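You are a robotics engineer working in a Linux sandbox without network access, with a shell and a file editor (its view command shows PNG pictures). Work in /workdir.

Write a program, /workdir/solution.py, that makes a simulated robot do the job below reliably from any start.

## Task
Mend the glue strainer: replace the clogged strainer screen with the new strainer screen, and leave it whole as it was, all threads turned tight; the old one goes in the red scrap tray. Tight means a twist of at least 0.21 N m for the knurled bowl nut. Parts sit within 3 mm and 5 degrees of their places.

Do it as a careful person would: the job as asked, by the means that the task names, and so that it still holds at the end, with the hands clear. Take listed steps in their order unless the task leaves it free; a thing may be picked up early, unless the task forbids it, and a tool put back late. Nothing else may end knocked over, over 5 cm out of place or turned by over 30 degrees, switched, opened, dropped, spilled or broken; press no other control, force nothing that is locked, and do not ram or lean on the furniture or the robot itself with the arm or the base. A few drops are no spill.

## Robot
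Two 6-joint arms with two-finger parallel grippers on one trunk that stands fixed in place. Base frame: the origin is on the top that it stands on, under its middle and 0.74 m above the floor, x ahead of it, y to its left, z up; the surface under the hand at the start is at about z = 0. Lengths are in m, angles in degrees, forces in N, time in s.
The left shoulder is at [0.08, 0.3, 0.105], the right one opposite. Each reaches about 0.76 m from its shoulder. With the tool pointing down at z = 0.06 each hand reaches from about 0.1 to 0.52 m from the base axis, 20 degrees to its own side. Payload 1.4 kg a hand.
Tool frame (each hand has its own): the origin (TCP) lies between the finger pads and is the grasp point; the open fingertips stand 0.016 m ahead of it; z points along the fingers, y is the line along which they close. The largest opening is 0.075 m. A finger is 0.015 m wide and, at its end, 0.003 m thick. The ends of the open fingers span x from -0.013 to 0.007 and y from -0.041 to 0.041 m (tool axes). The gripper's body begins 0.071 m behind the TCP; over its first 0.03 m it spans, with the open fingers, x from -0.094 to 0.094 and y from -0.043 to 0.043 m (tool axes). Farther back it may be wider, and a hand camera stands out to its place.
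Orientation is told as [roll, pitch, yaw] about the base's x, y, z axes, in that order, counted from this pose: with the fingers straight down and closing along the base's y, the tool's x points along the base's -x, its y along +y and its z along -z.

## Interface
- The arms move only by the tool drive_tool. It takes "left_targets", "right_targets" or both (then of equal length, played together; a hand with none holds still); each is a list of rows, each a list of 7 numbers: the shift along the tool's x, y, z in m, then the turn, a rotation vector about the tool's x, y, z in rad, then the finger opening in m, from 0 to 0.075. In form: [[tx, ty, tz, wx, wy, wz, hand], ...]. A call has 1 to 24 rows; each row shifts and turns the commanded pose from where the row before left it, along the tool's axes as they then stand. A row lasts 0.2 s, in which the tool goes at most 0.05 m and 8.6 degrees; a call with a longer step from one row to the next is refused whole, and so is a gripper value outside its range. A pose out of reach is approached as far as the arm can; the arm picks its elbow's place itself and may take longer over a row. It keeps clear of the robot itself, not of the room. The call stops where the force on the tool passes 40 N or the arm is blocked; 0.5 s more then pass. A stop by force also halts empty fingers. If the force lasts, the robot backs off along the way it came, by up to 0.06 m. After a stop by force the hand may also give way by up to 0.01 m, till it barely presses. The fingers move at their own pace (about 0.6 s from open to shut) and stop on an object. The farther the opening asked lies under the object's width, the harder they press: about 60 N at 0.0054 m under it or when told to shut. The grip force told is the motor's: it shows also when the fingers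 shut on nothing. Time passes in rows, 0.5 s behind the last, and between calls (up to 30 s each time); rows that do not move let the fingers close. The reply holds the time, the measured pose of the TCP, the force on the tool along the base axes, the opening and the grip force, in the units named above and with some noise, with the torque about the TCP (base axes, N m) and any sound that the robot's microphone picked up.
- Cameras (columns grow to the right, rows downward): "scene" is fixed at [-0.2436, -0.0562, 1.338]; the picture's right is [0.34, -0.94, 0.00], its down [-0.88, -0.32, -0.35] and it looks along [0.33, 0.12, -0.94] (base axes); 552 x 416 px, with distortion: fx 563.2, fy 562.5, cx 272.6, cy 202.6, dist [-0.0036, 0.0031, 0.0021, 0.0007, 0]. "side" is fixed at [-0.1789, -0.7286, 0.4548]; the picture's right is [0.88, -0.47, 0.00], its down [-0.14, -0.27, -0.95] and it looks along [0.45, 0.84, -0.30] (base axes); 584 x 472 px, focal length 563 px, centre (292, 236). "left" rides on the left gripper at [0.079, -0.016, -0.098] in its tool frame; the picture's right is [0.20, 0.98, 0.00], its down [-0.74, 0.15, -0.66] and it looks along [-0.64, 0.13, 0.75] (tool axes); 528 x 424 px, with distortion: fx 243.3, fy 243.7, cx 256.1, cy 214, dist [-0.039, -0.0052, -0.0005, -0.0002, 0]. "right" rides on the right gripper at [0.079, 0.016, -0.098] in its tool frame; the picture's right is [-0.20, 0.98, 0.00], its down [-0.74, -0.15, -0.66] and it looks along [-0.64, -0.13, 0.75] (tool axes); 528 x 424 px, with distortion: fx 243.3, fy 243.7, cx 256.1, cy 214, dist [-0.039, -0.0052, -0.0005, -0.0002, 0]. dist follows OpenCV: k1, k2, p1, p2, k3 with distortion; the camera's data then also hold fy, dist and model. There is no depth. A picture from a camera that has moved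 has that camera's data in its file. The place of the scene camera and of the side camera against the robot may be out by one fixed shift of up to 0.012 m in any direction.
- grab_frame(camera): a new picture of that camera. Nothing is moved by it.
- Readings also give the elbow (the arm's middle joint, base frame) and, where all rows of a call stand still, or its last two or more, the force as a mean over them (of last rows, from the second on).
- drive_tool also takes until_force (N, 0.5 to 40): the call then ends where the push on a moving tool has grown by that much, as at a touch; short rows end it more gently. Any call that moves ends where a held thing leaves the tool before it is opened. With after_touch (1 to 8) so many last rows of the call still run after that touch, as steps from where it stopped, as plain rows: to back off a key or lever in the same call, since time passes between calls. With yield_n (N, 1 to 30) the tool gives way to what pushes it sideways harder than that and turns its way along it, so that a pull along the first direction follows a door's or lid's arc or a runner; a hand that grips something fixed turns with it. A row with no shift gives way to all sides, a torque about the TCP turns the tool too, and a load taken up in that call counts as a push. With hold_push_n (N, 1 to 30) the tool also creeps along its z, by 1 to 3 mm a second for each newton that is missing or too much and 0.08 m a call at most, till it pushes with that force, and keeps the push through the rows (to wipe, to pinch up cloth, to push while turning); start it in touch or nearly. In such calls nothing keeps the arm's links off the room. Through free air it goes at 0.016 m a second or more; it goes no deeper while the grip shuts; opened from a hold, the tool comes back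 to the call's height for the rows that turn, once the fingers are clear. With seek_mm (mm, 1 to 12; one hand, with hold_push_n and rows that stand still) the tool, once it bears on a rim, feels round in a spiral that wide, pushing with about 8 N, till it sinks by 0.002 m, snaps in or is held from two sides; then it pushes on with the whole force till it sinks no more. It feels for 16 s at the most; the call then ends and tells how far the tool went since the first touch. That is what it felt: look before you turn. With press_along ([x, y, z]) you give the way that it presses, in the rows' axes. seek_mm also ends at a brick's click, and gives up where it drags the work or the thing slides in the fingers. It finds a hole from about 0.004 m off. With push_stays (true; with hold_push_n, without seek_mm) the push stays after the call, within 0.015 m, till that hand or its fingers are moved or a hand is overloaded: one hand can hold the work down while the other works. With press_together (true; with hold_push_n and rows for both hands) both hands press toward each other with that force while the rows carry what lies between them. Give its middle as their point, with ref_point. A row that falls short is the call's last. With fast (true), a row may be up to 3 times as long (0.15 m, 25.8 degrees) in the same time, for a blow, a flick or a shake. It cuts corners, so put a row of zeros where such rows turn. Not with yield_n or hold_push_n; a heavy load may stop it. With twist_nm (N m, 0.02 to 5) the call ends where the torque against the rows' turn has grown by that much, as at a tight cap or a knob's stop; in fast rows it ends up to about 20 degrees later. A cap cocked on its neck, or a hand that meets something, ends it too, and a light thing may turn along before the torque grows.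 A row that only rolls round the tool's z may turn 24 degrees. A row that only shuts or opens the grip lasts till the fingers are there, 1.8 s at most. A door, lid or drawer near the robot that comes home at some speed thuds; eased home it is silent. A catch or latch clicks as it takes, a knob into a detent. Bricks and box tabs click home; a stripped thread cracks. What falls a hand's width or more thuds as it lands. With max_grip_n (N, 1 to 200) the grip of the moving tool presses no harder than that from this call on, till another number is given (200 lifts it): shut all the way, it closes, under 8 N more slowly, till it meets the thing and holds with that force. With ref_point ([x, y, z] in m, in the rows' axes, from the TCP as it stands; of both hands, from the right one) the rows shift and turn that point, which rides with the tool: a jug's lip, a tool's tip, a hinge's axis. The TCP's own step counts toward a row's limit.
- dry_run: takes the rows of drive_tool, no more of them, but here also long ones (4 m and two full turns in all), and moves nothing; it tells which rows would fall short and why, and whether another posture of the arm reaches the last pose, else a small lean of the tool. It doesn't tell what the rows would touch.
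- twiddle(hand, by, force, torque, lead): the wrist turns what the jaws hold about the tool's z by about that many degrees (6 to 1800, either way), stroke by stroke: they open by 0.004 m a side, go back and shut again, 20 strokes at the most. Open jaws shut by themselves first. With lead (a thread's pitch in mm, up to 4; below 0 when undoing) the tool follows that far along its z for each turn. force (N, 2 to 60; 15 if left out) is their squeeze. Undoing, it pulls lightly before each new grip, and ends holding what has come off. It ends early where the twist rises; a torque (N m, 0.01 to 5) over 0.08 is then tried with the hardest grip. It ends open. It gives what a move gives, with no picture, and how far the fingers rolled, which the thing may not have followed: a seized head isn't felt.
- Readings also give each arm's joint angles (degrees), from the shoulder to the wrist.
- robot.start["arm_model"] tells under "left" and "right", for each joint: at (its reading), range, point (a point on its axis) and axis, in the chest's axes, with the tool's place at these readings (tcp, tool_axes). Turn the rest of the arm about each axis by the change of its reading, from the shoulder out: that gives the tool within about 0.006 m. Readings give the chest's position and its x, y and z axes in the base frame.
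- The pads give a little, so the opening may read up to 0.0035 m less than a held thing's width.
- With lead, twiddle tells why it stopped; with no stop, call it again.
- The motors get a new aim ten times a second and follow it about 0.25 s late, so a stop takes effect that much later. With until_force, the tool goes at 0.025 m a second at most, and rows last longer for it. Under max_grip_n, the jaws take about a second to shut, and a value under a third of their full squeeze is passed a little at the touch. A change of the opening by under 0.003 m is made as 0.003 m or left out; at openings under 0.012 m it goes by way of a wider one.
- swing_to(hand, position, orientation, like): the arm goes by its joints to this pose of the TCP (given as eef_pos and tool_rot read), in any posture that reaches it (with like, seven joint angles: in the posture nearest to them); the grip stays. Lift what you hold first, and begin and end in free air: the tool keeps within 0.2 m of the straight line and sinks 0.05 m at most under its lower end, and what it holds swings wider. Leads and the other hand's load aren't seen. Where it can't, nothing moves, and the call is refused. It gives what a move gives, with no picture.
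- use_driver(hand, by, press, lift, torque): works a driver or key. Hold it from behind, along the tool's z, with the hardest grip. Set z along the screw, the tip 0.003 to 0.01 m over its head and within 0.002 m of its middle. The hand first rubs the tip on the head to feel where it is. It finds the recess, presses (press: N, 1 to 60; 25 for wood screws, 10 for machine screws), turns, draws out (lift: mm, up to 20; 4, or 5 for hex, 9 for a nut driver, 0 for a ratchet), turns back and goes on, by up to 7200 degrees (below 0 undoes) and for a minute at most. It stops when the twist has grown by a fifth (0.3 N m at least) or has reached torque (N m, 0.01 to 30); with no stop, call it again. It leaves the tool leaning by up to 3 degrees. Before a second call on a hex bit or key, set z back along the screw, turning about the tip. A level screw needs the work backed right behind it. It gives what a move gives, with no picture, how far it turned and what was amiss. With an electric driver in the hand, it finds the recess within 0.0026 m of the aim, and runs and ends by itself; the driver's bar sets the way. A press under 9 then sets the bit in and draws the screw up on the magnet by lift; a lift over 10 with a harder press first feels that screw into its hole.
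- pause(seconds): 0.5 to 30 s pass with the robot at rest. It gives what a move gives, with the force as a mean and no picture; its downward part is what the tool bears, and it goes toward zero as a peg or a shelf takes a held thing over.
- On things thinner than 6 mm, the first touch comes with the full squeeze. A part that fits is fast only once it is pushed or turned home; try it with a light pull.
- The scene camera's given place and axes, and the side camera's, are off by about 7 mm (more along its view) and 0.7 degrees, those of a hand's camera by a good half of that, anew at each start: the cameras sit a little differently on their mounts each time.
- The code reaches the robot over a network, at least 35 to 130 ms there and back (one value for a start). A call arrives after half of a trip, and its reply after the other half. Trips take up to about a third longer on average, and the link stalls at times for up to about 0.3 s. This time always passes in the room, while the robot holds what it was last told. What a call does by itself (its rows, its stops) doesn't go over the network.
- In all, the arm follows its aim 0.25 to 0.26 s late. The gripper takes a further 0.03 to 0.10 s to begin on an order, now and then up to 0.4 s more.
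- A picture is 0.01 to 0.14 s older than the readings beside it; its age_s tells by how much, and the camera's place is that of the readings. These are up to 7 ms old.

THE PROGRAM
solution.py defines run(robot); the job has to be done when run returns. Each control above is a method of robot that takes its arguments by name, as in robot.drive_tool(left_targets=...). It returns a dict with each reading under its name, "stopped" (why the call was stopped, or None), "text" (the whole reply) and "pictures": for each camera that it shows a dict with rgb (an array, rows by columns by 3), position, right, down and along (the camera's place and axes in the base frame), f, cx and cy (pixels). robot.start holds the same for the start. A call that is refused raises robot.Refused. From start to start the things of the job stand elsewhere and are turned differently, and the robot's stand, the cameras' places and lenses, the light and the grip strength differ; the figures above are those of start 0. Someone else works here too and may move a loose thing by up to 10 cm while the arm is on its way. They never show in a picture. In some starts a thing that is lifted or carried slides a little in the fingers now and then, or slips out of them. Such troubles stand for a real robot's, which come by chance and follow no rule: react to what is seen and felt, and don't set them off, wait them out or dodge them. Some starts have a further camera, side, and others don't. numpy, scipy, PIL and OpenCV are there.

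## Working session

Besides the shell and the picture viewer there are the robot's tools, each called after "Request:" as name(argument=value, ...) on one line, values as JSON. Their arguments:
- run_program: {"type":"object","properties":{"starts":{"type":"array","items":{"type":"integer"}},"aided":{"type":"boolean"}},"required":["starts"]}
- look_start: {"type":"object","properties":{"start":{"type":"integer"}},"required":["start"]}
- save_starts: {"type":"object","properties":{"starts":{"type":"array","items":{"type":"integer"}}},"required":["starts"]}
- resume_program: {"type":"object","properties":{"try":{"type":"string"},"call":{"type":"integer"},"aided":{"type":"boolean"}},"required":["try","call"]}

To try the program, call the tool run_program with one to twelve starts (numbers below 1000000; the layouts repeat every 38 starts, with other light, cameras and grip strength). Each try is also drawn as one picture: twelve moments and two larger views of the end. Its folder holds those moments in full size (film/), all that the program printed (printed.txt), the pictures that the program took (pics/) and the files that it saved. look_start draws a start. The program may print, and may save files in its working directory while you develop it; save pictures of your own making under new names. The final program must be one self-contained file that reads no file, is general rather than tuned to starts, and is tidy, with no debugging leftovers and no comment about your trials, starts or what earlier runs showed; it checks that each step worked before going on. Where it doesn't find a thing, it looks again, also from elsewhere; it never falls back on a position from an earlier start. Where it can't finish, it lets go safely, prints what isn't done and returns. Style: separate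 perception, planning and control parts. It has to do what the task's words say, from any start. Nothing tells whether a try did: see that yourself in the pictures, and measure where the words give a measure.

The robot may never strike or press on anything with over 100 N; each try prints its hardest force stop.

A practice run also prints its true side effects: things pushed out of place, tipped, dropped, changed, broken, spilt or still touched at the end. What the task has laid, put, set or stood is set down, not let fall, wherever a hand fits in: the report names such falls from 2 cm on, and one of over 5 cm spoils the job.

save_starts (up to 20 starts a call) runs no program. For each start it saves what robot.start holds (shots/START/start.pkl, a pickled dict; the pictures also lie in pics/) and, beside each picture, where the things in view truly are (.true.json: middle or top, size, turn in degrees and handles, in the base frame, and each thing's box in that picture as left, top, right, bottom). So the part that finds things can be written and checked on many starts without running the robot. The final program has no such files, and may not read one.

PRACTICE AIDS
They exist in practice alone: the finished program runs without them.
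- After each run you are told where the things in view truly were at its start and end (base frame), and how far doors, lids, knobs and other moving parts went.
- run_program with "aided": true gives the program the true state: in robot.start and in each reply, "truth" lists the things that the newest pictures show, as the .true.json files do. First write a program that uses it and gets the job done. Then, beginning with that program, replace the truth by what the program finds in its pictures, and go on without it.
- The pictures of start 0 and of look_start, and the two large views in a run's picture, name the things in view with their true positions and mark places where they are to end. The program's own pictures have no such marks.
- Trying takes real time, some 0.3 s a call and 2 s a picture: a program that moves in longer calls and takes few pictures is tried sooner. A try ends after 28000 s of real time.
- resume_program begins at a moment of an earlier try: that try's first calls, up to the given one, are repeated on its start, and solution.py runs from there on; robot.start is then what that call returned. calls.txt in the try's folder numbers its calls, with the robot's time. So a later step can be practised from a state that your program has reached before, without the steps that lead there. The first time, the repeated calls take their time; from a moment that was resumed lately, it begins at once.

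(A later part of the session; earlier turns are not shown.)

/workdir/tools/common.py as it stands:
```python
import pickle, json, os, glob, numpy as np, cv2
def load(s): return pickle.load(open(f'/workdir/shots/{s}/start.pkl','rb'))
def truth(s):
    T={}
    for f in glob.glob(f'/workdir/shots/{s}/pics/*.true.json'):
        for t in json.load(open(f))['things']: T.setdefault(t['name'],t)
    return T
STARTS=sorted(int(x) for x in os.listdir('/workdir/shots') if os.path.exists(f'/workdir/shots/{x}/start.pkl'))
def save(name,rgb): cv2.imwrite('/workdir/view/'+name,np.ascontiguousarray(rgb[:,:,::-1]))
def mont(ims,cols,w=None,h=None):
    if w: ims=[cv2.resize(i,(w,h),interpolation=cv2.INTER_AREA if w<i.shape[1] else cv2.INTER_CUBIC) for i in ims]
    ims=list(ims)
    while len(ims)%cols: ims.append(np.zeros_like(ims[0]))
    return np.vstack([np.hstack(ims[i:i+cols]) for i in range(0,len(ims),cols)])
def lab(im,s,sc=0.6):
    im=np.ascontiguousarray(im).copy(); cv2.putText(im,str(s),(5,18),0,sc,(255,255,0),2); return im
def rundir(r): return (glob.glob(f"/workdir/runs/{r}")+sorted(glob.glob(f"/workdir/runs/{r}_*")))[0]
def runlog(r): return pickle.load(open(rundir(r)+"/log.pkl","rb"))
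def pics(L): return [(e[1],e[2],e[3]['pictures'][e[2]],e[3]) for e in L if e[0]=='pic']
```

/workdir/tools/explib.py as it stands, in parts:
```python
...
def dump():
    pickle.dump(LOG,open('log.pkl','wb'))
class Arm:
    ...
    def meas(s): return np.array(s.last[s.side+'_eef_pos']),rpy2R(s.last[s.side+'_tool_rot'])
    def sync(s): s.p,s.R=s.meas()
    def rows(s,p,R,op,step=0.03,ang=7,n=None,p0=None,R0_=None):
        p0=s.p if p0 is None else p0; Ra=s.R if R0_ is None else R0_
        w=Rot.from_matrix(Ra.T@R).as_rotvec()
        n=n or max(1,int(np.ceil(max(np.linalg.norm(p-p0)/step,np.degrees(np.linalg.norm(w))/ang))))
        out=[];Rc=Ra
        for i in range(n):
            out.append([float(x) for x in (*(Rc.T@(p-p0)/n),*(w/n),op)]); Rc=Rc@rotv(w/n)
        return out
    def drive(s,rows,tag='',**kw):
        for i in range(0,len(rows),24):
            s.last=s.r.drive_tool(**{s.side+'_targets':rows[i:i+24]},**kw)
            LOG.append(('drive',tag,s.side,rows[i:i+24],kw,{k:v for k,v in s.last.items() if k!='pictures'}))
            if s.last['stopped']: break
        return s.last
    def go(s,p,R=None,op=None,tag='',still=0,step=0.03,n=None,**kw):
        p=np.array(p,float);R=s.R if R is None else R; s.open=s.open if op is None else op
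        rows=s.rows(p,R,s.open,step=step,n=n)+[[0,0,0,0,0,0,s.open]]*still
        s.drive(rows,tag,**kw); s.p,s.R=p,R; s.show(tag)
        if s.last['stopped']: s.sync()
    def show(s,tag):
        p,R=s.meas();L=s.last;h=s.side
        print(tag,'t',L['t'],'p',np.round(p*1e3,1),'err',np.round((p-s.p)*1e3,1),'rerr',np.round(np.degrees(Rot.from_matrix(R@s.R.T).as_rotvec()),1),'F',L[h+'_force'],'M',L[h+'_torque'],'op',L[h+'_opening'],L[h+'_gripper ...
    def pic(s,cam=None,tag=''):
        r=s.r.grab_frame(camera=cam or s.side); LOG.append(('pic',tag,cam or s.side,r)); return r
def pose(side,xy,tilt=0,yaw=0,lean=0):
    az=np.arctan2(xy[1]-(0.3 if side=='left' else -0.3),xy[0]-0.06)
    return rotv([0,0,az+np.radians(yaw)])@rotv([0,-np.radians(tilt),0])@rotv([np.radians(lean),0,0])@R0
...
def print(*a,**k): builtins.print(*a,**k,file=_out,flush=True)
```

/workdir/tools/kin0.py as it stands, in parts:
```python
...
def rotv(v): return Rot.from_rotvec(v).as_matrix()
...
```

```bash
cd /workdir; grep -v '^(' runs/006_start1/out.txt | sed 's/rerr.*F/F/; s/ None//; s/M.*op/op/' | sed -n '5,26p'; python3 - <<'E'
import sys; sys.path.insert(0,'tools')
from common import *
L=runlog('006')
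s=set()
for e in L:
    if e[0]=='drive':
        for k in e[5]:
            if k not in s: s.add(k); 
print(s)
print([ (e[1],e[5]['text'].split('chest axes')[1][56:]) for e in L if e[0]=='drive' and len(e[5]['text'].split('chest axes')[1])>60][:5])
E
```

```text
back t 8.5 p [170.5 153.9 152.2] err [ 1.5 -1.1  0.2] F [2.2, -1.9, 1.2] op 0.05 0.0
shut t 9.5 p [171.6 152.9 152.2] err [ 2.6 -2.1  0.2] F [1.0, -2.1, 0.0] op 0.0308 49.9
turn t 12.5 p [172.8 152.9 154. ] err [ 3.8 -2.1  1.7] F [0.9, 1.5, 1.0] op 0.0308 49.6
turn t 15.6 p [171.8 153.8 153.8] err [ 2.8 -1.2  1.2] F [3.0, -2.7, 4.6] op 0.0304 50.0
pull t 16.9 p [171.3 154.2 154. ] err [ 2.3 -0.8 -2.6] F [-1.0, 0.5, -3.3] op 0.0304 50.7
relax t 17.8 p [171.8 153.9 153.8] err [ 2.8 -1.1  1.2] F [1.1, -1.8, 1.8] op 0.0304 49.6
open t 18.8 p [171.7 153.9 153.8] err [ 2.7 -1.1  1.2] F [-0.4, -0.8, 0.3] op 0.0444 0.0
back t 21.7 p [170.8 154.  152. ] err [ 1.8 -1.  -0.6] F [-0.3, 1.1, -1.4] op 0.0444 0.1
shut t 22.7 p [171.8 152.8 151.9] err [ 2.8 -2.2 -0.7] F [-0.2, -1.0, 0.9] op 0.0308 49.8
turn t 25.7 p [172.7 153.3 153.8] err [ 3.7 -1.7  0.9] F [-0.7, -0.8, 2.8] op 0.0304 50.1
turn t 28.8 p [171.3 153.6 154.2] err [ 2.3 -1.4  1. ] F [2.1, -1.9, 3.6] op 0.0304 50.1
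pull t 30.1 p [171.2 153.8 154.3] err [ 2.2 -1.2 -2.9] F [-1.2, -1.3, -1.5] op 0.0304 50.7
relax t 30.9 p [171.4 153.5 154.2] err [ 2.4 -1.5  1. ] F [2.7, -4.2, 5.6] op 0.0304 49.3
open t 31.9 p [171.7 152.9 153.8] err [ 2.7 -2.1  0.6] F [1.7, -2.6, 1.7] op 0.0455 0.1
back t 34.9 p [171.5 153.3 152.6] err [ 2.5 -1.7 -0.6] F [-0.7, -0.9, -1.2] op 0.0455 0.1
shut t 35.9 p [171.6 152.9 152.5] err [ 2.6 -2.1 -0.7] F [0.6, -2.0, 0.1] op 0.0304 49.7
turn t 38.9 p [172.8 153.4 154.3] err [ 3.8 -1.6  0.8] F [-1.3, 0.0, 0.9] op 0.0304 50.5
turn t 42.0 p [171.6 153.6 154.9] err [ 2.5 -1.4  1.1] F [2.7, -2.7, 5.0] op 0.0304 49.7
pull t 43.3 p [171.2 153.7 155. ] err [ 2.1 -1.3 -2.8] F [0.5, -0.7, -0.5] op 0.0304 49.7
relax t 44.2 p [171.3 153.3 154.9] err [ 2.2 -1.7  1.1] F [2.2, -0.2, 5.6] op 0.0304 49.8
open t 45.2 p [171.1 153.2 153.9] err [ 2.  -1.8  0.1] F [0.6, -1.0, 1.0] op 0.0451 0.1
back t 48.4 p [170.3 154.7 151.9] err [ 1.2 -0.3 -1.9] F [-1.1, 0.9, -1.6] op 0.0451 0.2
{'right_torque', "left joints allow a turn about the tool's z of", 't', 'left_mean force', 'left_gripper_force', 'right_tool_rot', 'chest position', 'chest axes', 'left_elbow', 'left_torque', 'right_gripper_force', 'right_force', 'stopped', 'left_tool_rot', 'right_mean force', 'right_eef_pos', 'truth', 'text', 'right_elbow', 'right_joint angles', 'left_force', 'right_opening', 'left_eef_pos', 'left_joint angles', 'left_opening'}
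[]
```

```bash
cd /workdir; cat > exp5.py <<'E'
def tr(a,name):
    for t in a.pic(tag='tr')['truth']:
        if t['name']==name: return t['centre'],t['yaw'],t['tilt']
def run(robot):
    np.set_printoptions(suppress=True)
    a=Arm(robot,'left'); b=Arm(robot,'right'); xy=np.array([0.17,0.15]); N='knurled bowl nut'
    try:
        for st,n in ((0.00004,5),(0.00014,2),(0.00044,1)):
            z=b.meas()[0][2]
            for i in range(n): b.drive([[0,0,st,0,0,0,0.075]]*24)
            print(st,n*24*st,z-b.meas()[0][2])
        a.open=0.045
        def roll(d,dz,tag,**kw):
            n=int(np.ceil(abs(d)/15)); a.drive([[0,0,0,0,0,np.radians(d)/n,a.open]]*n+([[0,0,-dz,0,0,0,a.open]] if dz else []),tag,**kw); a.show(tag)
        roll(180,0.005,'back')
        for i in range(9):
            a.open=0; a.drive([[0,0,0,0,0,0,0]],max_grip_n=30)
            roll(-180,0.0006,'turn'); print(tr(a,N))
            z0=a.meas()[0][2]
            a.drive([[0,0,-.005,0,0,0,0]]+[[0,0,0,0,0,0,0]]*2); a.show('pull'); t=tr(a,N); print(t)
            if a.meas()[0][2]-z0>0.002: break
            a.open=0.045; a.drive([[0,0,.005,0,0,0,0],[0,0,0,0,0,0,.045]])
            roll(180,0,'back')
        a.sync(); a.open=0
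        a.go(a.p+[0,0,0.012],tag='lift'); print(tr(a,N)); a.pic('side')
        roll(90,0,'mid'); print(tr(a,N))
    finally: dump()
E
cat tools/kin0.py tools/explib.py exp5.py > solution.py; tail -3 runs/006_start1/calls.txt
```

```text
93 125.4 s drive_tool
94 126.4 s drive_tool
95 129.4 s drive_tool
```

Request:
resume_program(try="006_start1", call=94, aided=true)

```text
start 1: the program ran to its end; ended at 268 s after 77 calls; force stops 0; side effects: strainer nut is still touched; picture: runs/007_start1/film.png
truly, at the start (base frame, m): new strainer screen middle [0.226, 0.272, 0.031], turned -30.0 degrees; blue screen retainer middle [0.17, 0.15, 0.11], turned -90.0 degrees; clear strainer bowl middle [0.17, 0.15, 0.083], turned -90.0 degrees; red sealing collar middle [0.17, 0.15, 0.128], turned -90.0 degrees; knurled bowl nut middle [0.17, 0.15, 0.142], turned -90.0 degrees; clogged strainer screen middle [0.17, 0.15, 0.073], turned -90.0 degrees; red scrap tray inside top [0.2, -0.16, 0.004], turned -90.0 degrees; leaflet middle [0.437, 0.137, 0.133], turned -84.0 degrees; red scrap tray middle [0.2, -0.16, 0.015], turned -90.0 degrees
truly, at the end (base frame, m): new strainer screen middle [0.226, 0.272, 0.031], turned -30.0 degrees; blue screen retainer middle [0.17, 0.15, 0.11], turned -90.0 degrees; clear strainer bowl middle [0.17, 0.15, 0.083], turned -90.0 degrees; red sealing collar middle [0.17, 0.15, 0.129], turned -90.0 degrees; knurled bowl nut middle [0.17, 0.15, 0.15], turned -94.0 degrees; clogged strainer screen middle [0.17, 0.15, 0.073], turned -90.0 degrees; red scrap tray inside top [0.2, -0.16, 0.004], turned -90.0 degrees; red scrap tray middle [0.2, -0.16, 0.015], turned -90.0 degrees; leaflet middle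 [0.437, 0.137, 0.133], turned -84.0 degrees
```

```bash
cd /workdir; cat runs/007_start1/out.txt | sed 's/err.*F/F/; s/ None//' | cut -c1-170 | head -70
```

```text
4e-05 0.0048000000000000004 0.0
0.00014 0.006719999999999999 0.004200000000000009
0.00044 0.01056 0.0102
back t 172.7 p [170.6 155.3 155.4] F [1.5, 1.9, -3.3] M [-0.09, -0.05, -0.06] op 0.0451 0.0
turn t 177.2 p [171.5 153.8 157.5] F [-0.3, -1.2, -0.4] M [-0.02, -0.16, -0.03] op 0.0304 29.2
([0.17, 0.15, 0.148], -84.0, 0)
pull t 178.5 p [171.  154.2 157.7] F [-1.0, -0.9, -5.5] M [-0.06, -0.09, -0.03] op 0.0304 29.6
([0.17, 0.15, 0.148], -83.0, 0)
back t 182.9 p [171.8 153.2 157.9] F [1.8, -2.8, 2.3] M [-0.02, 0.03, 0.02] op 0.0444 0.0
turn t 187.5 p [171.8 153.7 160. ] F [0.2, -1.8, 3.2] M [0.35, 0.21, -0.05] op 0.0304 28.8
([0.17, 0.15, 0.149], 96.0, 0)
pull t 188.8 p [171.4 154.1 160.2] F [-2.3, -1.3, -3.4] M [0.01, -0.07, -0.08] op 0.0304 29.1
([0.17, 0.15, 0.149], 96.0, 0)
back t 193.5 p [171.1 154.2 158.1] F [-0.2, -0.3, -0.7] M [0.02, -0.06, 0.06] op 0.0455 0.0
turn t 198.1 p [171.6 153.8 160.3] F [0.6, 0.0, 2.4] M [0.05, -0.04, -0.02] op 0.0304 28.8
([0.17, 0.15, 0.149], -84.0, 0)
pull t 199.4 p [171.5 154.4 161.6] F [-0.7, -0.8, -1.2] M [0.02, -0.04, 0.01] op 0.0304 28.3
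([0.17, 0.15, 0.15], -83.0, 0)
back t 203.9 p [170.8 153.8 159.7] F [-0.3, -2.4, 1.8] M [0.07, -0.04, 0.07] op 0.0455 0.0
turn t 208.4 p [171.8 154.4 160.4] F [-0.5, -0.8, 0.3] M [-0.01, -0.02, 0.01] op 0.0304 29.7
([0.17, 0.15, 0.15], 97.0, 1)
pull t 209.7 p [171.9 154.4 161.3] F [-1.8, -0.5, -1.5] M [0.02, -0.04, -0.03] op 0.0304 29.3
([0.17, 0.15, 0.15], 97.0, 1)
back t 214.0 p [171.8 153.2 159.9] F [-0.1, -3.2, 0.9] M [-0.03, -0.06, 0.05] op 0.0455 0.0
turn t 218.5 p [171.1 153.6 161.5] F [0.9, 0.4, 0.5] M [0.07, 0.01, -0.05] op 0.0304 29.4
([0.17, 0.15, 0.15], -83.0, 2)
pull t 219.8 p [170.9 154.1 161.6] F [-0.5, 0.3, -2.1] M [-0.03, -0.04, 0.03] op 0.0304 30.0
([0.17, 0.15, 0.15], -83.0, 1)
back t 224.4 p [170.6 154.1 159.5] F [0.3, 0.0, -2.3] M [-0.03, -0.07, 0.07] op 0.0455 0.0
turn t 229.0 p [170.6 153.5 161.1] F [-0.5, 1.2, -1.7] M [-0.01, -0.03, -0.06] op 0.0304 29.9
([0.17, 0.15, 0.15], 97.0, 1)
pull t 230.2 p [170.9 154.1 162.1] F [-0.4, 0.6, -1.3] M [-0.01, 0.02, 0.02] op 0.0304 29.4
([0.17, 0.15, 0.151], 97.0, 1)
back t 234.6 p [170.9 154.3 160.5] F [-0.5, 1.0, -2.2] M [-0.06, -0.03, 0.05] op 0.0455 0.1
turn t 239.2 p [171.9 153.8 162.2] F [0.4, -0.5, 0.9] M [-0.02, -0.04, -0.01] op 0.0304 28.8
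([0.17, 0.15, 0.15], -83.0, 1)
pull t 240.4 p [171.7 154.3 162.4] F [0.0, -0.4, -1.4] M [0.02, -0.03, -0.05] op 0.0304 29.7
([0.17, 0.15, 0.15], -83.0, 1)
back t 244.7 p [171.  153.  162.4] F [1.9, -2.6, 2.2] M [0.0, -0.07, 0.07] op 0.0455 0.0
turn t 249.3 p [171.7 154.2 164.1] F [2.3, -0.2, 5.2] M [0.05, 0.09, -0.04] op 0.0304 29.5
([0.17, 0.15, 0.15], 96.0, 2)
pull t 250.6 p [171.3 153.8 164. ] F [-0.7, 0.4, -0.7] M [0.0, -0.04, -0.02] op 0.0304 29.9
([0.17, 0.15, 0.15], 96.0, 2)
back t 255.2 p [171.5 153.7 162.3] F [0.5, -2.6, 1.2] M [-0.03, 0.02, 0.05] op 0.0455 0.1
turn t 260.0 p [170.3 154.  163.2] F [0.1, 1.2, 0.1] M [-0.06, -0.04, -0.06] op 0.0304 29.4
([0.17, 0.15, 0.15], -83.0, 1)
pull t 260.9 p [170.7 153.6 163.2] F [-1.9, 2.0, -3.1] M [-0.01, -0.01, -0.02] op 0.0304 29.9
([0.17, 0.15, 0.15], -83.0, 1)
back t 265.1 p [171.  152.1 159. ] F [0.2, -0.6, 1.4] M [0.0, -0.03, -0.01] op 0.0455 0.0
lift t 266.4 p [171.  153.3 163.1] F [0.4, 1.0, 0.3] M [-0.03, -0.04, -0.01] op 0.0304 29.2
([0.17, 0.15, 0.15], -83.0, 1)
mid t 267.4 p [171.2 152.6 162.8] F [1.8, -3.1, 2.9] M [-0.01, 0.01, 0.1] op 0.0304 28.8
([0.17, 0.15, 0.15], -94.0, 1)
```

```bash
cd /workdir; python3 - <<'E'
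import sys; sys.path.insert(0,'tools')
from common import *
L=runlog('007')
D=[e for e in L if e[0]=='drive' and e[2]=='left']
for e in D[-14:]:
    r=e[5]; print(e[1],r['t'],r['left_eef_pos'],r['left_tool_rot'],r['left_joint angles'],r["left joints allow a turn about the tool's z of"],r['stopped'],r['text'].split('chest axes')[1][56:], [k for k in r if not k.startswith(('left_','right_','chest','left j')) and k not in('t','text','stopped','truth')])
E
```

```text
 241.7 [0.1708, 0.1547, 0.1613] [0.9, 1.2, 36.2] [38.4, -16.5, 0.0, 110.6, 87.1, 89.0, 74.6] [190.0, -10.0] None  []
back 244.7 [0.171, 0.153, 0.1624] [-0.6, -1.6, -143.3] [64.9, -17.1, 0.0, 110.3, 87.1, 88.3, -78.4] [10.0, -190.0] None  []
 246.1 [0.1711, 0.153, 0.1626] [-0.7, -1.4, -143.5] [65.0, -17.0, 0.0, 110.2, 87.2, 88.5, -78.5] [10.0, -190.0] None  []
turn 249.3 [0.1717, 0.1542, 0.1641] [0.4, 1.1, 36.0] [38.3, -16.6, 0.0, 110.0, 87.2, 89.0, 74.2] [190.0, -10.0] None  []
 250.6 [0.1713, 0.1538, 0.164] [0.6, 1.3, 36.0] [38.4, -16.4, 0.0, 109.9, 87.4, 89.0, 74.4] [170.0, 0.0] None  []
 252.2 [0.1715, 0.1538, 0.1638] [0.6, 1.2, 36.1] [38.4, -16.4, 0.0, 109.9, 87.4, 89.0, 74.5] [190.0, -10.0] None  []
back 255.2 [0.1715, 0.1537, 0.1623] [-0.8, -1.4, -143.3] [64.9, -17.1, 0.0, 110.3, 87.2, 88.5, -78.4] [10.0, -190.0] None  []
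 256.8 [0.1719, 0.1534, 0.1621] [-0.5, -1.4, -143.5] [64.9, -17.2, 0.0, 110.5, 87.0, 88.6, -78.6] [10.0, -190.0] None  []
turn 260.0 [0.1703, 0.154, 0.1632] [0.8, 1.1, 36.3] [38.7, -16.5, 0.0, 110.1, 87.4, 89.1, 75.0] [180.0, 0.0] None  []
 260.9 [0.1707, 0.1536, 0.1632] [0.7, 1.1, 36.3] [38.7, -16.5, 0.0, 110.1, 87.3, 89.1, 75.0] [180.0, 0.0] None  ['left hand out of reach, approached as far as the arm can']
 262.1 [0.1691, 0.1548, 0.1588] [1.2, 1.4, 36.4] [38.6, -16.6, 0.0, 111.3, 86.8, 89.0, 75.0] [200.0, -20.0] None  []
back 265.1 [0.171, 0.1521, 0.159] [-0.6, -1.3, -143.4] [65.2, -17.0, 0.0, 111.0, 86.3, 88.6, -78.2] [20.0, -200.0] None  []
lift 266.4 [0.171, 0.1533, 0.1631] [-0.4, -1.2, -143.6] [65.3, -17.3, 0.0, 110.3, 87.2, 88.8, -78.4] [0.0, -180.0] None  ['left hand out of reach, approached as far as the arm can']
mid 267.4 [0.1712, 0.1526, 0.1628] [0.1, -1.4, -154.3] [65.5, -19.2, 0.0, 111.5, 87.5, 88.6, -88.8] [0.0, -210.0] None  ['left hand out of reach, approached as far as the arm can']
```

```bash
cd /workdir; python3 - <<'E'
s=open('tools/explib.py').read()
s=s.replace("""        out=[];Rc=Ra
        for i in range(n):
            out.append([float(x) for x in (*(Rc.T@(p-p0)/n),*(w/n),op)]); Rc=Rc@rotv(w/n)
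""","""        out=[];Rc=Ra;pc=p0.copy()
        for i in range(1,n+1):
            d=np.round(Rc.T@(p0+(p-p0)*i/n-pc),4); r=np.round(Rot.from_matrix(Rc.T@Ra@rotv(w*i/n)).as_rotvec(),4)
            out.append([float(x) for x in (*d,*r,op)]); pc=pc+Rc@d; Rc=Rc@rotv(r)
""")
s=s.replace("L[h+'_gripper_force'],L['stopped'])","L[h+'_gripper_force'],(L['stopped'] or '')[:40],'REACH' if 'out of reach' in L['text'] else '')")
s+='''
def tr(a,name,tag='tr'):
    for t in a.pic(tag=tag)['truth']:
        if name in t['name']: print('   ',name,t['centre'],t['yaw'],t['tilt']); return t['centre']
'''
open('tools/explib.py','w').write(s)
E
cat > exp6.py <<'E'
def run(robot):
    np.set_printoptions(suppress=True)
    a=Arm(robot,'left'); xy=np.array([0.17,0.15]); a.open=0
    E=rotv([0,np.radians(1.9),0]); off=np.array([0.001,0.0035,0.002])
    def G(xy,z,tilt=0,tag='',**kw): a.go(np.r_[xy,z]+off,E@pose('left',xy,tilt),tag=tag,**kw)
    def put(to,z,tilt,name,op):
        G(to,z+0.02,tilt,'above'); tr(a,name,'above')
        G(to,z-0.01,tilt,'down',until_force=3); a.go(a.p,op=op,tag='open'); a.go(a.p+[0,0,0.03 if name!='bowl' else 0.06],tag='up'); tr(a,name,'set')
    try:
        a.go(a.p,op=0.045,tag='open'); a.go(a.p-[0,0,.003],tag='low')
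        G(xy,0.158,0,'mid',op=0.045,still=1); a.go(a.p,op=0,tag='shut',max_grip_n=30); tr(a,'nut','held')
        G(xy,0.168,0,'lift'); tr(a,'nut','lift')
        G(xy,0.19,12,'lift'); tr(a,'nut','lift2')
        G((0.2,0.04),0.19,12,'carry'); put((0.2,0.04),0.018,0,'nut',0.05)
        G((0.2,0.04),0.19,12,'carry'); G(xy,0.19,12,'over'); a.pic(tag='collar'); G(xy,0.16,0,'over',op=0.038); a.pic(tag='collar')
        G(xy,0.13,0,'touch',until_force=3); a.go(a.p+[0,0,.002],tag='up'); a.go(a.p,op=0,tag='shut',max_grip_n=15); tr(a,'collar','held')
        G(xy,0.167,0,'lift'); tr(a,'collar','lift'); G(xy,0.19,12,'lift')
        G((0.14,0.04),0.19,12,'carry'); put((0.14,0.04),0.018,0,'collar',0.04)
        G((0.14,0.04),0.19,20,'carry',op=0.075); G(xy,0.19,25,'over'); a.pic(tag='bowl'); G(xy,0.11,25,'at',still=1); a.pic(tag='bowl')
        a.go(a.p,op=0,tag='shut',max_grip_n=15); tr(a,'bowl','held')
        G(xy,0.13,25,'lift',step=0.01); tr(a,'bowl','lift'); G(xy,0.22,25,'lift',step=0.01); tr(a,'bowl','lift'); a.pic('side')
        G((0.26,0.07),0.22,25,'carry'); put((0.26,0.07),0.068,25,'bowl',0.075)
        G((0.26,0.07),0.19,12,'carry',op=0.055); G(xy,0.19,12,'over'); a.pic(tag='ret'); G(xy,0.121,0,'at',still=1); a.pic(tag='ret')
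        a.go(a.p,op=0,tag='shut',max_grip_n=20); tr(a,'retainer','held')
        G(xy,0.135,0,'lift',step=0.01); tr(a,'retainer','lift'); tr(a,'clogged')
    finally: dump()
E
cat tools/kin0.py tools/explib.py exp6.py > solution.py; tail -3 runs/007_start1/calls.txt
```

```text
169 266.6 s grab_frame
170 267.4 s drive_tool
171 267.5 s grab_frame
```

Request:
resume_program(try="007_start1", call=170, aided=true)

```text
start 1: the program ran to its end; ended at 326 s after 64 calls; force stops 0; side effects: strainer disc is still touched; picture: runs/008_start1/film.png
truly, at the start (base frame, m): new strainer screen middle [0.226, 0.272, 0.031], turned -30.0 degrees; blue screen retainer middle [0.17, 0.15, 0.11], turned -90.0 degrees; clear strainer bowl middle [0.17, 0.15, 0.083], turned -90.0 degrees; red sealing collar middle [0.17, 0.15, 0.128], turned -90.0 degrees; knurled bowl nut middle [0.17, 0.15, 0.142], turned -90.0 degrees; clogged strainer screen middle [0.17, 0.15, 0.073], turned -90.0 degrees; red scrap tray inside top [0.2, -0.16, 0.004], turned -90.0 degrees; leaflet middle [0.437, 0.137, 0.133], turned -84.0 degrees; red scrap tray middle [0.2, -0.16, 0.015], turned -90.0 degrees
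truly, at the end (base frame, m): new strainer screen middle [0.226, 0.272, 0.031], turned -30.0 degrees; blue screen retainer middle [0.17, 0.15, 0.121], turned -90.0 degrees; clear strainer bowl middle [0.243, 0.113, 0.028], turned -162.0 degrees; red sealing collar middle [0.197, 0.146, 0.056], turned -22.0 degrees; knurled bowl nut middle [0.197, 0.038, 0.009], turned -102.0 degrees; clogged strainer screen middle [0.169, 0.15, 0.073], turned -90.0 degrees; red scrap tray inside top [0.2, -0.16, 0.004], turned -90.0 degrees; red scrap tray middle [0.2, -0.16, 0.015], turned -90.0 degrees; leaflet middle [0.437, 0.137, 0.133], turned -84.0 degrees
```

```bash
cd /workdir; cat runs/008_start1/out.txt | sed 's/err.*F/F/; s/M \[.*\] op/op/' | cut -c1-170 | head -80
```

```text
open t 268.4 p [171.1 152.6 162.6] F [0.1, 1.1, -1.2] op 0.0455 0.1  
low t 269.1 p [170.8 153.9 159.7] F [-0.6, 0.1, 0.6] op 0.0455 0.0  
mid t 272.9 p [169.3 155.1 159. ] F [-0.4, 0.2, -0.9] op 0.0455 0.1  
shut t 274.4 p [171.1 155.3 159.2] F [1.1, -2.3, 1.6] op 0.0311 29.7  
    nut [0.17, 0.15, 0.15] -94.0 1
lift t 275.3 p [171.6 153.9 168.5] F [-0.4, 1.1, -2.1] op 0.0311 29.3  
    nut [0.171, 0.147, 0.159] -94.0 1
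lift t 276.4 p [170.6 153.9 190.9] F [0.8, -2.5, 2.8] op 0.0311 29.4  
    nut [0.17, 0.147, 0.183] -94.0 12
carry t 277.9 p [197.9  45.5 188.2] F [-1.0, 3.4, -3.1] op 0.0311 29.6  
above t 279.7 p [198.1  44.   38.1] F [-0.6, 1.0, -0.1] op 0.0311 29.4  
    nut [0.197, 0.039, 0.028] -102.0 0
down t 281.5 p [198.   44.2  20.1] F [1.3, -3.0, -1.4] op 0.0311 29.0 stopped in row 2 (left hand): the force  
open t 282.5 p [197.9  44.2  19.7] F [0.3, 0.4, -0.8] op 0.0504 0.1  
up t 283.3 p [199.1  44.3  47.3] F [0.4, -0.2, -2.6] op 0.0504 0.1  
    nut [0.197, 0.038, 0.009] -102.0 0
carry t 285.0 p [200.4  42.7 190.9] F [1.5, -2.1, 1.3] op 0.0504 0.1  
over t 286.4 p [172.7 153.1 193.8] F [0.7, -2.4, 2.2] op 0.0504 0.1  
over t 287.5 p [171.1 153.8 164.4] F [-0.4, 0.9, -1.4] op 0.0385 0.1  
touch t 288.5 p [170.4 154.4 162.6] F [1.2, 0.3, -0.6] op 0.0385 0.0 stopped in row 1 (left hand): the force  
up t 289.3 p [171.2 154.  164.2] F [-2.0, 0.8, -1.4] op 0.0385 0.0  
shut t 292.1 p [171.7 153.6 164.4] F [0.3, -0.6, 0.8] op 0.0 0.1  
    collar [0.17, 0.15, 0.129] -90.0 0
lift t 293.0 p [172.2 153.3 168.4] F [-0.5, 0.7, -1.6] op 0.0 0.1  
    collar [0.17, 0.15, 0.129] -90.0 0
lift t 294.1 p [171.7 153.4 191.1] F [-0.3, -1.3, 1.2] op 0.0 0.0  
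carry t 295.4 p [139.9  45.3 191.3] F [-0.7, 3.3, -2.2] op 0.0 0.0  
above t 297.2 p [140.3  43.3  41.3] F [-0.9, 1.3, 0.6] op 0.0 0.1  
    collar [0.17, 0.15, 0.129] -90.0 0
down t 299.2 p [140.6  43.4  20. ] F [0.3, 0.7, -0.3] op 0.0 0.1 stopped in row 2 (left hand): the force  
open t 300.2 p [140.7  43.5  19.6] F [-0.2, 0.7, 0.3] op 0.0399 0.1  
up t 301.2 p [140.9  43.9  45.4] F [0.2, 0.2, -1.2] op 0.0399 0.1  
    collar [0.17, 0.15, 0.129] -90.0 0
carry t 302.9 p [142.3  44.6 186.4] F [0.5, 1.9, -3.2] op 0.0749 0.1  
over t 304.3 p [173.3 151.8 190.3] F [-0.2, -1.9, 2.1] op 0.0749 0.1  
at t 305.8 p [173.  154.2 108.7] F [2.7, -1.0, 2.1] op 0.0749 0.1  
shut t 308.1 p [172.3 153.9 109.2] F [0.8, 1.3, 0.4] op 0.0553 14.1  
    bowl [0.171, 0.151, 0.083] -90.0 0
lift t 309.3 p [171.6 153.8 127.5] F [-0.3, 2.5, -2.7] op 0.0553 14.2  
    bowl [0.17, 0.151, 0.101] -90.0 0
lift t 311.8 p [173.4 154.3 218. ] F [-0.8, 0.2, -2.9] op 0.0553 13.6  
    bowl [0.17, 0.15, 0.192] -90.0 0
carry t 313.5 p [259.7  75.3 217.5] F [-2.8, 2.5, -4.3] op 0.0553 14.0  
above t 315.1 p [260.4  74.6  92.9] F [1.6, -2.0, 7.7] op 0.0553 14.2  
    bowl [0.258, 0.072, 0.067] -85.0 1
down t 316.2 p [258.4  77.1  90.7] F [-0.7, 0.3, -0.4] op 0.0553 14.3 stopped in row 1 (left hand): the force  
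open t 317.2 p [259.4  75.9  91. ] F [-0.2, 0.4, 0.3] op 0.0749 0.0  
up t 318.1 p [261.9  73.5 149.9] F [-0.9, 2.0, -2.1] op 0.0749 0.1  
    bowl [0.269, 0.122, 0.028] 18.0 90
carry t 319.4 p [263.2  72.2 194.2] F [0.2, -0.4, -0.2] op 0.0598 0.0  
over t 321.0 p [175.4 149.4 190.8] F [1.2, -0.8, 1.7] op 0.0539 0.1  
at t 322.4 p [175.4 149.5 121.6] F [-0.7, -0.2, 0.3] op 0.0539 0.0  
shut t 324.4 p [175.2 149.1 121.7] F [2.4, -2.8, 2.7] op 0.0353 18.8  
    retainer [0.17, 0.151, 0.11] -90.0 0
lift t 325.5 p [174.9 149.7 133.1] F [-1.0, 1.2, -0.4] op 0.0353 17.7  
    retainer [0.17, 0.15, 0.121] -90.0 0
    clogged [0.169, 0.15, 0.073] -90.0 0
```

```bash
cd /workdir; python3 - <<'E'
import sys; sys.path.insert(0,'tools')
from common import *
P=pics(runlog('008')); print([(i,p[0]) for i,p in enumerate(P)])
save('c.png',mont([lab(P[i][2]['rgb'][20:280,130:390],P[i][0]) for i in (1,2,3,4,6,13,15,17,19,20,21,22)],4,450,450))
E
```

```text
[(0, 'held'), (1, 'lift'), (2, 'lift2'), (3, 'above'), (4, 'set'), (5, 'collar'), (6, 'collar'), (7, 'held'), (8, 'lift'), (9, 'above'), (10, 'set'), (11, 'bowl'), (12, 'bowl'), (13, 'held'), (14, 'lift'), (15, 'lift'), (16, ''), (17, 'above'), (18, 'set'), (19, 'ret'), (20, 'ret'), (21, 'held'), (22, 'lift'), (23, 'tr')]
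```

View /workdir/view/c.png

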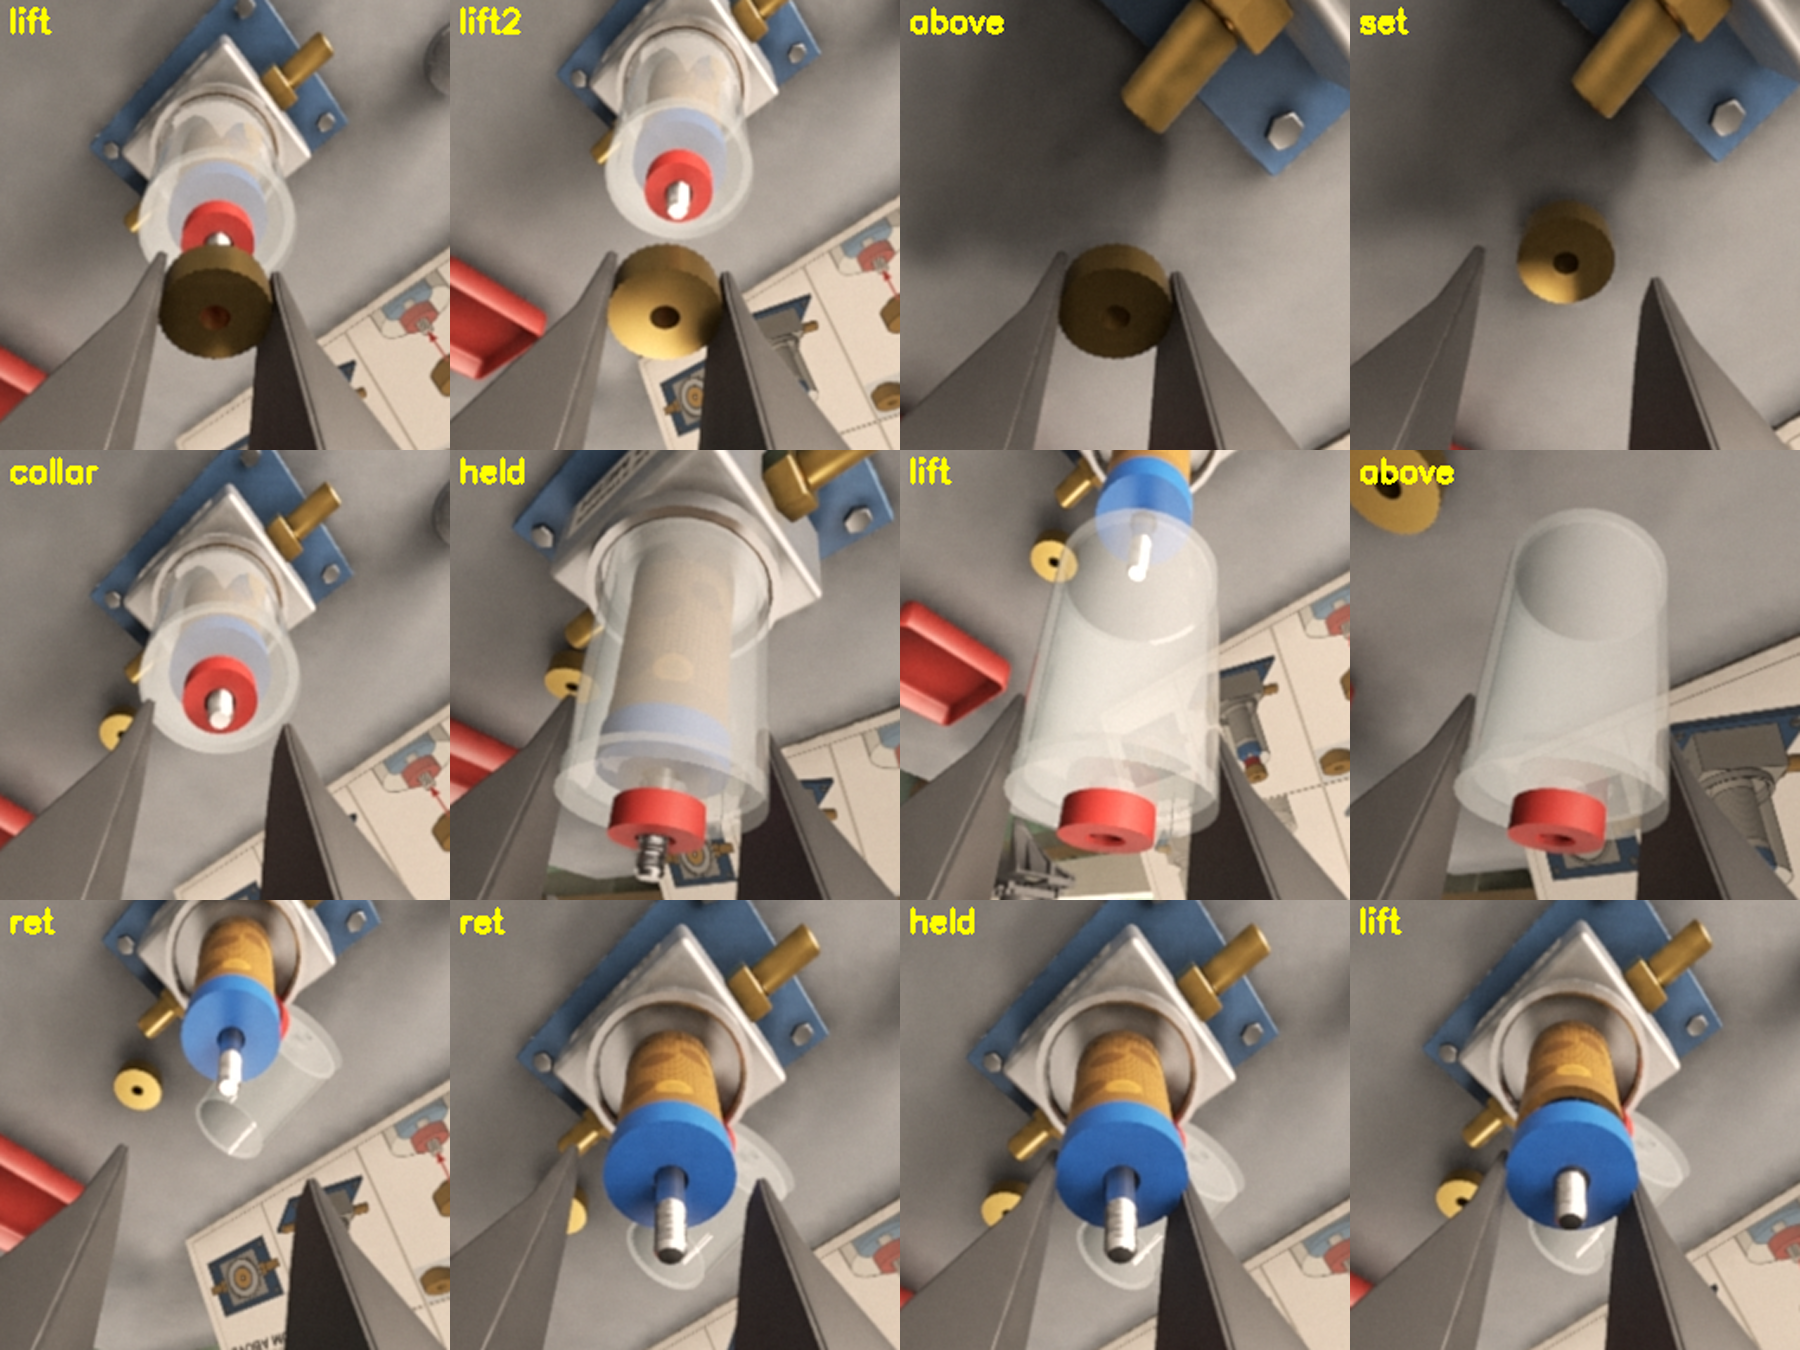

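```bash
cd /workdir; sed -n '171,188p' runs/008_start1/calls.txt | tr '\n' ';'; cat > exp7.py <<'E'
def run(robot):
    np.set_printoptions(suppress=True)
    a=Arm(robot,'left'); xy=np.array([0.17,0.15]); a.open=0.05
    E=rotv([0,np.radians(1.9),0]); off=np.array([0.001,0.0035,0.002])
    def G(xy,z,tilt=0,tag='',yaw=0,lean=0,**kw): a.go(np.r_[xy,z]+off,E@pose('left',xy,tilt,yaw,lean),tag=tag,**kw)
    def touch(to,z,tilt):
        for i in range(4):
            G(to,z-0.008,tilt,'down',until_force=5)
            if a.meas()[0][2]<z+0.007: break
    def put(to,z,tilt,name,op):
        G(to,z+0.02,tilt,'above'); tr(a,name,'above')
        touch(to,z,tilt); tr(a,name,'down'); a.go(a.p,op=op,tag='open'); a.go(a.p+[0,0,0.03 if z<.03 else 0.06],tag='up'); tr(a,name,'set')
    try:
        G((0.2,0.04),0.19,12,'carry'); G(xy,0.19,12,'over'); G(xy,0.16,0,'over',op=0.038)
        touch(xy,0.14,0); a.go(a.p+[0,0,.002],tag='up'); a.go(a.p,op=0,tag='shut',max_grip_n=15); tr(a,'collar','held')
        G(xy,0.167,0,'lift'); tr(a,'collar','lift'); G(xy,0.19,12,'lift')
        G((0.14,0.04),0.19,12,'carry'); put((0.14,0.04),0.017,0,'collar',0.04)
        G((0.14,0.04),0.19,20,'carry',op=0.075); G(xy,0.19,25,'over'); a.pic(tag='bowl'); G(xy,0.105,25,'at',still=1); a.pic(tag='bowl')
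        a.go(a.p,op=0,tag='shut',max_grip_n=15); tr(a,'bowl','held')
        G(xy,0.13,25,'lift',step=0.01); G(xy,0.22,25,'lift',step=0.01); tr(a,'bowl','lift')
        G((0.26,0.05),0.22,25,'carry'); put((0.26,0.05),0.063,25,'bowl',0.075)
        G((0.26,0.05),0.19,12,'carry',op=0.055); G(xy,0.19,12,'over'); a.pic(tag='ret'); G(xy,0.121,0,'at',still=1); a.pic(tag='ret')
        a.go(a.p,op=0,tag='shut',max_grip_n=20); tr(a,'retainer','held')
        G(xy,0.167,0,'lift',step=0.01); tr(a,'retainer','lift'); G(xy,0.19,12,'lift')
        G((0.08,0.11),0.19,12,'carry'); put((0.08,0.11),0.017,0,'retainer',0.05)
        G((0.08,0.11),0.19,20,'carry',op=0.055); G(xy,0.19,20,'over'); a.pic(tag='scr'); G(xy,0.095,20,'at',still=1); a.pic(tag='scr')
        a.go(a.p,op=0,tag='shut',max_grip_n=15); tr(a,'clogged','held')
        G(xy,0.11,20,'lift',step=0.01); tr(a,'clogged','lift'); G(xy,0.215,20,'lift',step=0.01); tr(a,'clogged','lift')
        G((0.2,-0.16),0.2,40,'carry'); G((0.2,-0.16),0.12,20,'carry'); put((0.2,-0.16),0.057,20,'clogged',0.055)
        G((0.2,-0.1),0.19,35,'carry'); G(xy,0.19,20,'over'); a.pic(tag='bare')
        for z,t,y,l in [(.165,0,0,0),(.13,0,0,0),(.13,0,30,0),(.13,0,60,0),(.13,0,90,0),(.13,0,60,0),(.13,0,30,0),(.13,0,0,0),(.13,0,-30,0),(.13,0,-60,0),(.13,0,-90,0),(.13,0,-60,0),(.13,0,-30,0),(.13,0,0,0),(.13,12,0,0),(.13,25,0,0),(.10,25,0,0),(.10,12,0,0),(.10,0,0,0),(.13,0,0,8),(.13,0,0,-8),(.13,-8,0,0),(.13,0,0,0),(.17,10,0,0),(.2,15,0,0)]:
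            G(xy,z,t,'cal',yaw=y,lean=l,op=0.075,still=1); a.pic(tag='cal')
        a.pic('side')
    finally: dump()
E
cat tools/kin0.py tools/explib.py exp7.py > solution.py
```

```text
171 268.4 s drive_tool;172 269.1 s drive_tool;173 272.9 s drive_tool;174 274.4 s drive_tool;175 274.5 s grab_frame;176 275.3 s drive_tool;177 275.4 s grab_frame;178 276.4 s drive_tool;179 276.5 s grab_frame;180 277.9 s drive_tool;181 279.7 s drive_tool;182 279.8 s grab_frame;183 281.5 s drive_tool;184 282.5 s drive_tool;185 283.3 s drive_tool;186 283.4 s grab_frame;187 285.0 s drive_tool;188 286.4 s drive_tool;
```

Request:
resume_program(try="008_start1", call=185, aided=true)

```text
start 1: the program ran to its end; ended at 404 s after 134 calls; force stops 0; side effects: none; picture: runs/009_start1/film.png
truly, at the start (base frame, m): new strainer screen middle [0.226, 0.272, 0.031], turned -30.0 degrees; blue screen retainer middle [0.17, 0.15, 0.11], turned -90.0 degrees; clear strainer bowl middle [0.17, 0.15, 0.083], turned -90.0 degrees; red sealing collar middle [0.17, 0.15, 0.128], turned -90.0 degrees; knurled bowl nut middle [0.17, 0.15, 0.142], turned -90.0 degrees; clogged strainer screen middle [0.17, 0.15, 0.073], turned -90.0 degrees; red scrap tray inside top [0.2, -0.16, 0.004], turned -90.0 degrees; leaflet middle [0.437, 0.137, 0.133], turned -84.0 degrees; red scrap tray middle [0.2, -0.16, 0.015], turned -90.0 degrees
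truly, at the end (base frame, m): new strainer screen middle [0.226, 0.272, 0.031], turned -30.0 degrees; blue screen retainer middle [0.081, 0.11, 0.006], turned -119.0 degrees; clear strainer bowl middle [0.248, 0.054, 0.041], turned -87.0 degrees; red sealing collar middle [0.14, 0.035, 0.005], turned -108.0 degrees; knurled bowl nut middle [0.197, 0.038, 0.009], turned -102.0 degrees; clogged strainer screen middle [0.197, -0.158, 0.035], turned -109.0 degrees; red scrap tray inside top [0.2, -0.16, 0.004], turned -90.0 degrees; red scrap tray middle [0.2, -0.16, 0.015], turned -90.0 degrees; leaflet middle [0.437, 0.137, 0.133], turned -84.0 degrees
```

```bash
cd /workdir; cat runs/009_start1/out.txt | grep -e '^  ' -e ^down -e ^shut -e REACH | sed 's/err.*F/F/; s/M \[.*\] op/op/; s/in row.*//' | cut -c1-170 | head -80; python3 - <<'E'
import sys; sys.path.insert(0,'tools')
from common import *
P=pics(runlog('009')); print([(i,p[0]) for i,p in enumerate(P)])
E
```

```text
down t 289.2 p [168.  155.5 141.6] F [-0.7, 2.7, -1.2] op 0.0385 0.1 stopped 
shut t 291.8 p [169.7 156.1 142.1] F [-0.6, 1.2, 0.1] op 0.0241 12.8  
    collar [0.17, 0.15, 0.129] -90.0 0
    collar [0.173, 0.147, 0.154] -89.0 0
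    collar [0.139, 0.036, 0.022] -108.0 1
down t 298.9 p [141.3  42.3  20.3] F [1.3, -2.3, -0.7] op 0.0241 12.9 stopped 
    collar [0.14, 0.036, 0.005] -108.0 0
    collar [0.14, 0.035, 0.005] -108.0 0
shut t 307.6 p [173.1 153.3 105.5] F [0.0, -0.5, 0.7] op 0.0553 13.0  
    bowl [0.171, 0.151, 0.083] -90.0 0
    bowl [0.17, 0.151, 0.197] -90.0 0
    bowl [0.259, 0.051, 0.063] -87.0 0
down t 316.0 p [260.4  53.6  73.5] F [0.0, -1.5, -0.6] op 0.0553 12.9 stopped 
down t 317.1 p [258.7  53.5  72.4] F [2.0, -1.9, -0.3] op 0.0553 12.7 stopped 
down t 318.0 p [257.6  54.7  71.3] F [-0.3, -0.6, -1.8] op 0.0553 13.0 stopped 
down t 319.1 p [257.1  55.1  68.9] F [-0.5, 0.9, -0.5] op 0.0553 12.5 stopped 
    bowl [0.253, 0.053, 0.046] -86.0 2
    bowl [0.248, 0.054, 0.041] -87.0 0
shut t 327.8 p [172.6 153.3 124.8] F [1.2, 0.0, 0.0] op 0.0357 17.8  
    retainer [0.17, 0.15, 0.11] -89.0 0
    retainer [0.171, 0.149, 0.153] -89.0 0
    retainer [0.08, 0.11, 0.023] -120.0 0
down t 335.6 p [ 84.  113.7  22.4] F [-0.1, -0.1, 0.1] op 0.0357 17.9 stopped 
    retainer [0.081, 0.111, 0.006] -119.0 0
    retainer [0.081, 0.11, 0.006] -119.0 0
shut t 345.1 p [171.9 154.5  96. ] F [0.4, 0.2, 0.2] op 0.0339 13.6  
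    clogged [0.171, 0.15, 0.073] -89.0 0
    clogged [0.171, 0.15, 0.086] -89.0 0
    clogged [0.17, 0.149, 0.193] -89.0 0
    clogged [0.198, -0.16, 0.047] -109.0 1
down t 355.4 p [ 201.6 -154.8   72.7] F [1.3, -5.4, 1.6] op 0.0339 13.4 stopped 
down t 356.4 p [ 202.  -155.3   71.1] F [-0.2, 0.7, -0.2] op 0.0339 12.9 stopped 
down t 357.6 p [ 201.5 -156.9   67.5] F [-0.4, 1.2, -0.9] op 0.0339 13.2 stopped 
down t 358.6 p [ 202.  -155.7   65.8] F [0.1, 0.5, -0.8] op 0.0339 13.1 stopped 
    clogged [0.198, -0.161, 0.038] -109.0 0
    clogged [0.197, -0.158, 0.035] -109.0 0
[(0, 'held'), (1, 'lift'), (2, 'above'), (3, 'down'), (4, 'set'), (5, 'bowl'), (6, 'bowl'), (7, 'held'), (8, 'lift'), (9, 'above'), (10, 'down'), (11, 'set'), (12, 'ret'), (13, 'ret'), (14, 'held'), (15, 'lift'), (16, 'above'), (17, 'down'), (18, 'set'), (19, 'scr'), (20, 'scr'), (21, 'held'), (22, 'lift'), (23, 'lift'), (24, 'above'), (25, 'down'), (26, 'set'), (27, 'bare'), (28, 'cal'), (29, 'cal'), (30, 'cal'), (31, 'cal'), (32, 'cal'), (33, 'cal'), (34, 'cal'), (35, 'cal'), (36, 'cal'), (37, 'cal'), (38, 'cal'), (39, 'cal'), (40, 'cal'), (41, 'cal'), (42, 'cal'), (43, 'cal'), (44, 'cal'), (45, 'cal'), (46, 'cal'), (47, 'cal'), (48, 'cal'), (49, 'cal'), (50, 'cal'), (51, 'cal'), (52, 'cal'), (53, '')]
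```

```bash
cd /workdir; python3 - <<'E'
import sys; sys.path.insert(0,'tools')
from common import *
P=pics(runlog('009'))
save('c.png',mont([lab(P[i][2]['rgb'][0:300,110:410],P[i][0]) for i in (0,4,11,20,23,29,44,46)],4,480,480))
E
```

```text
(no output)
```

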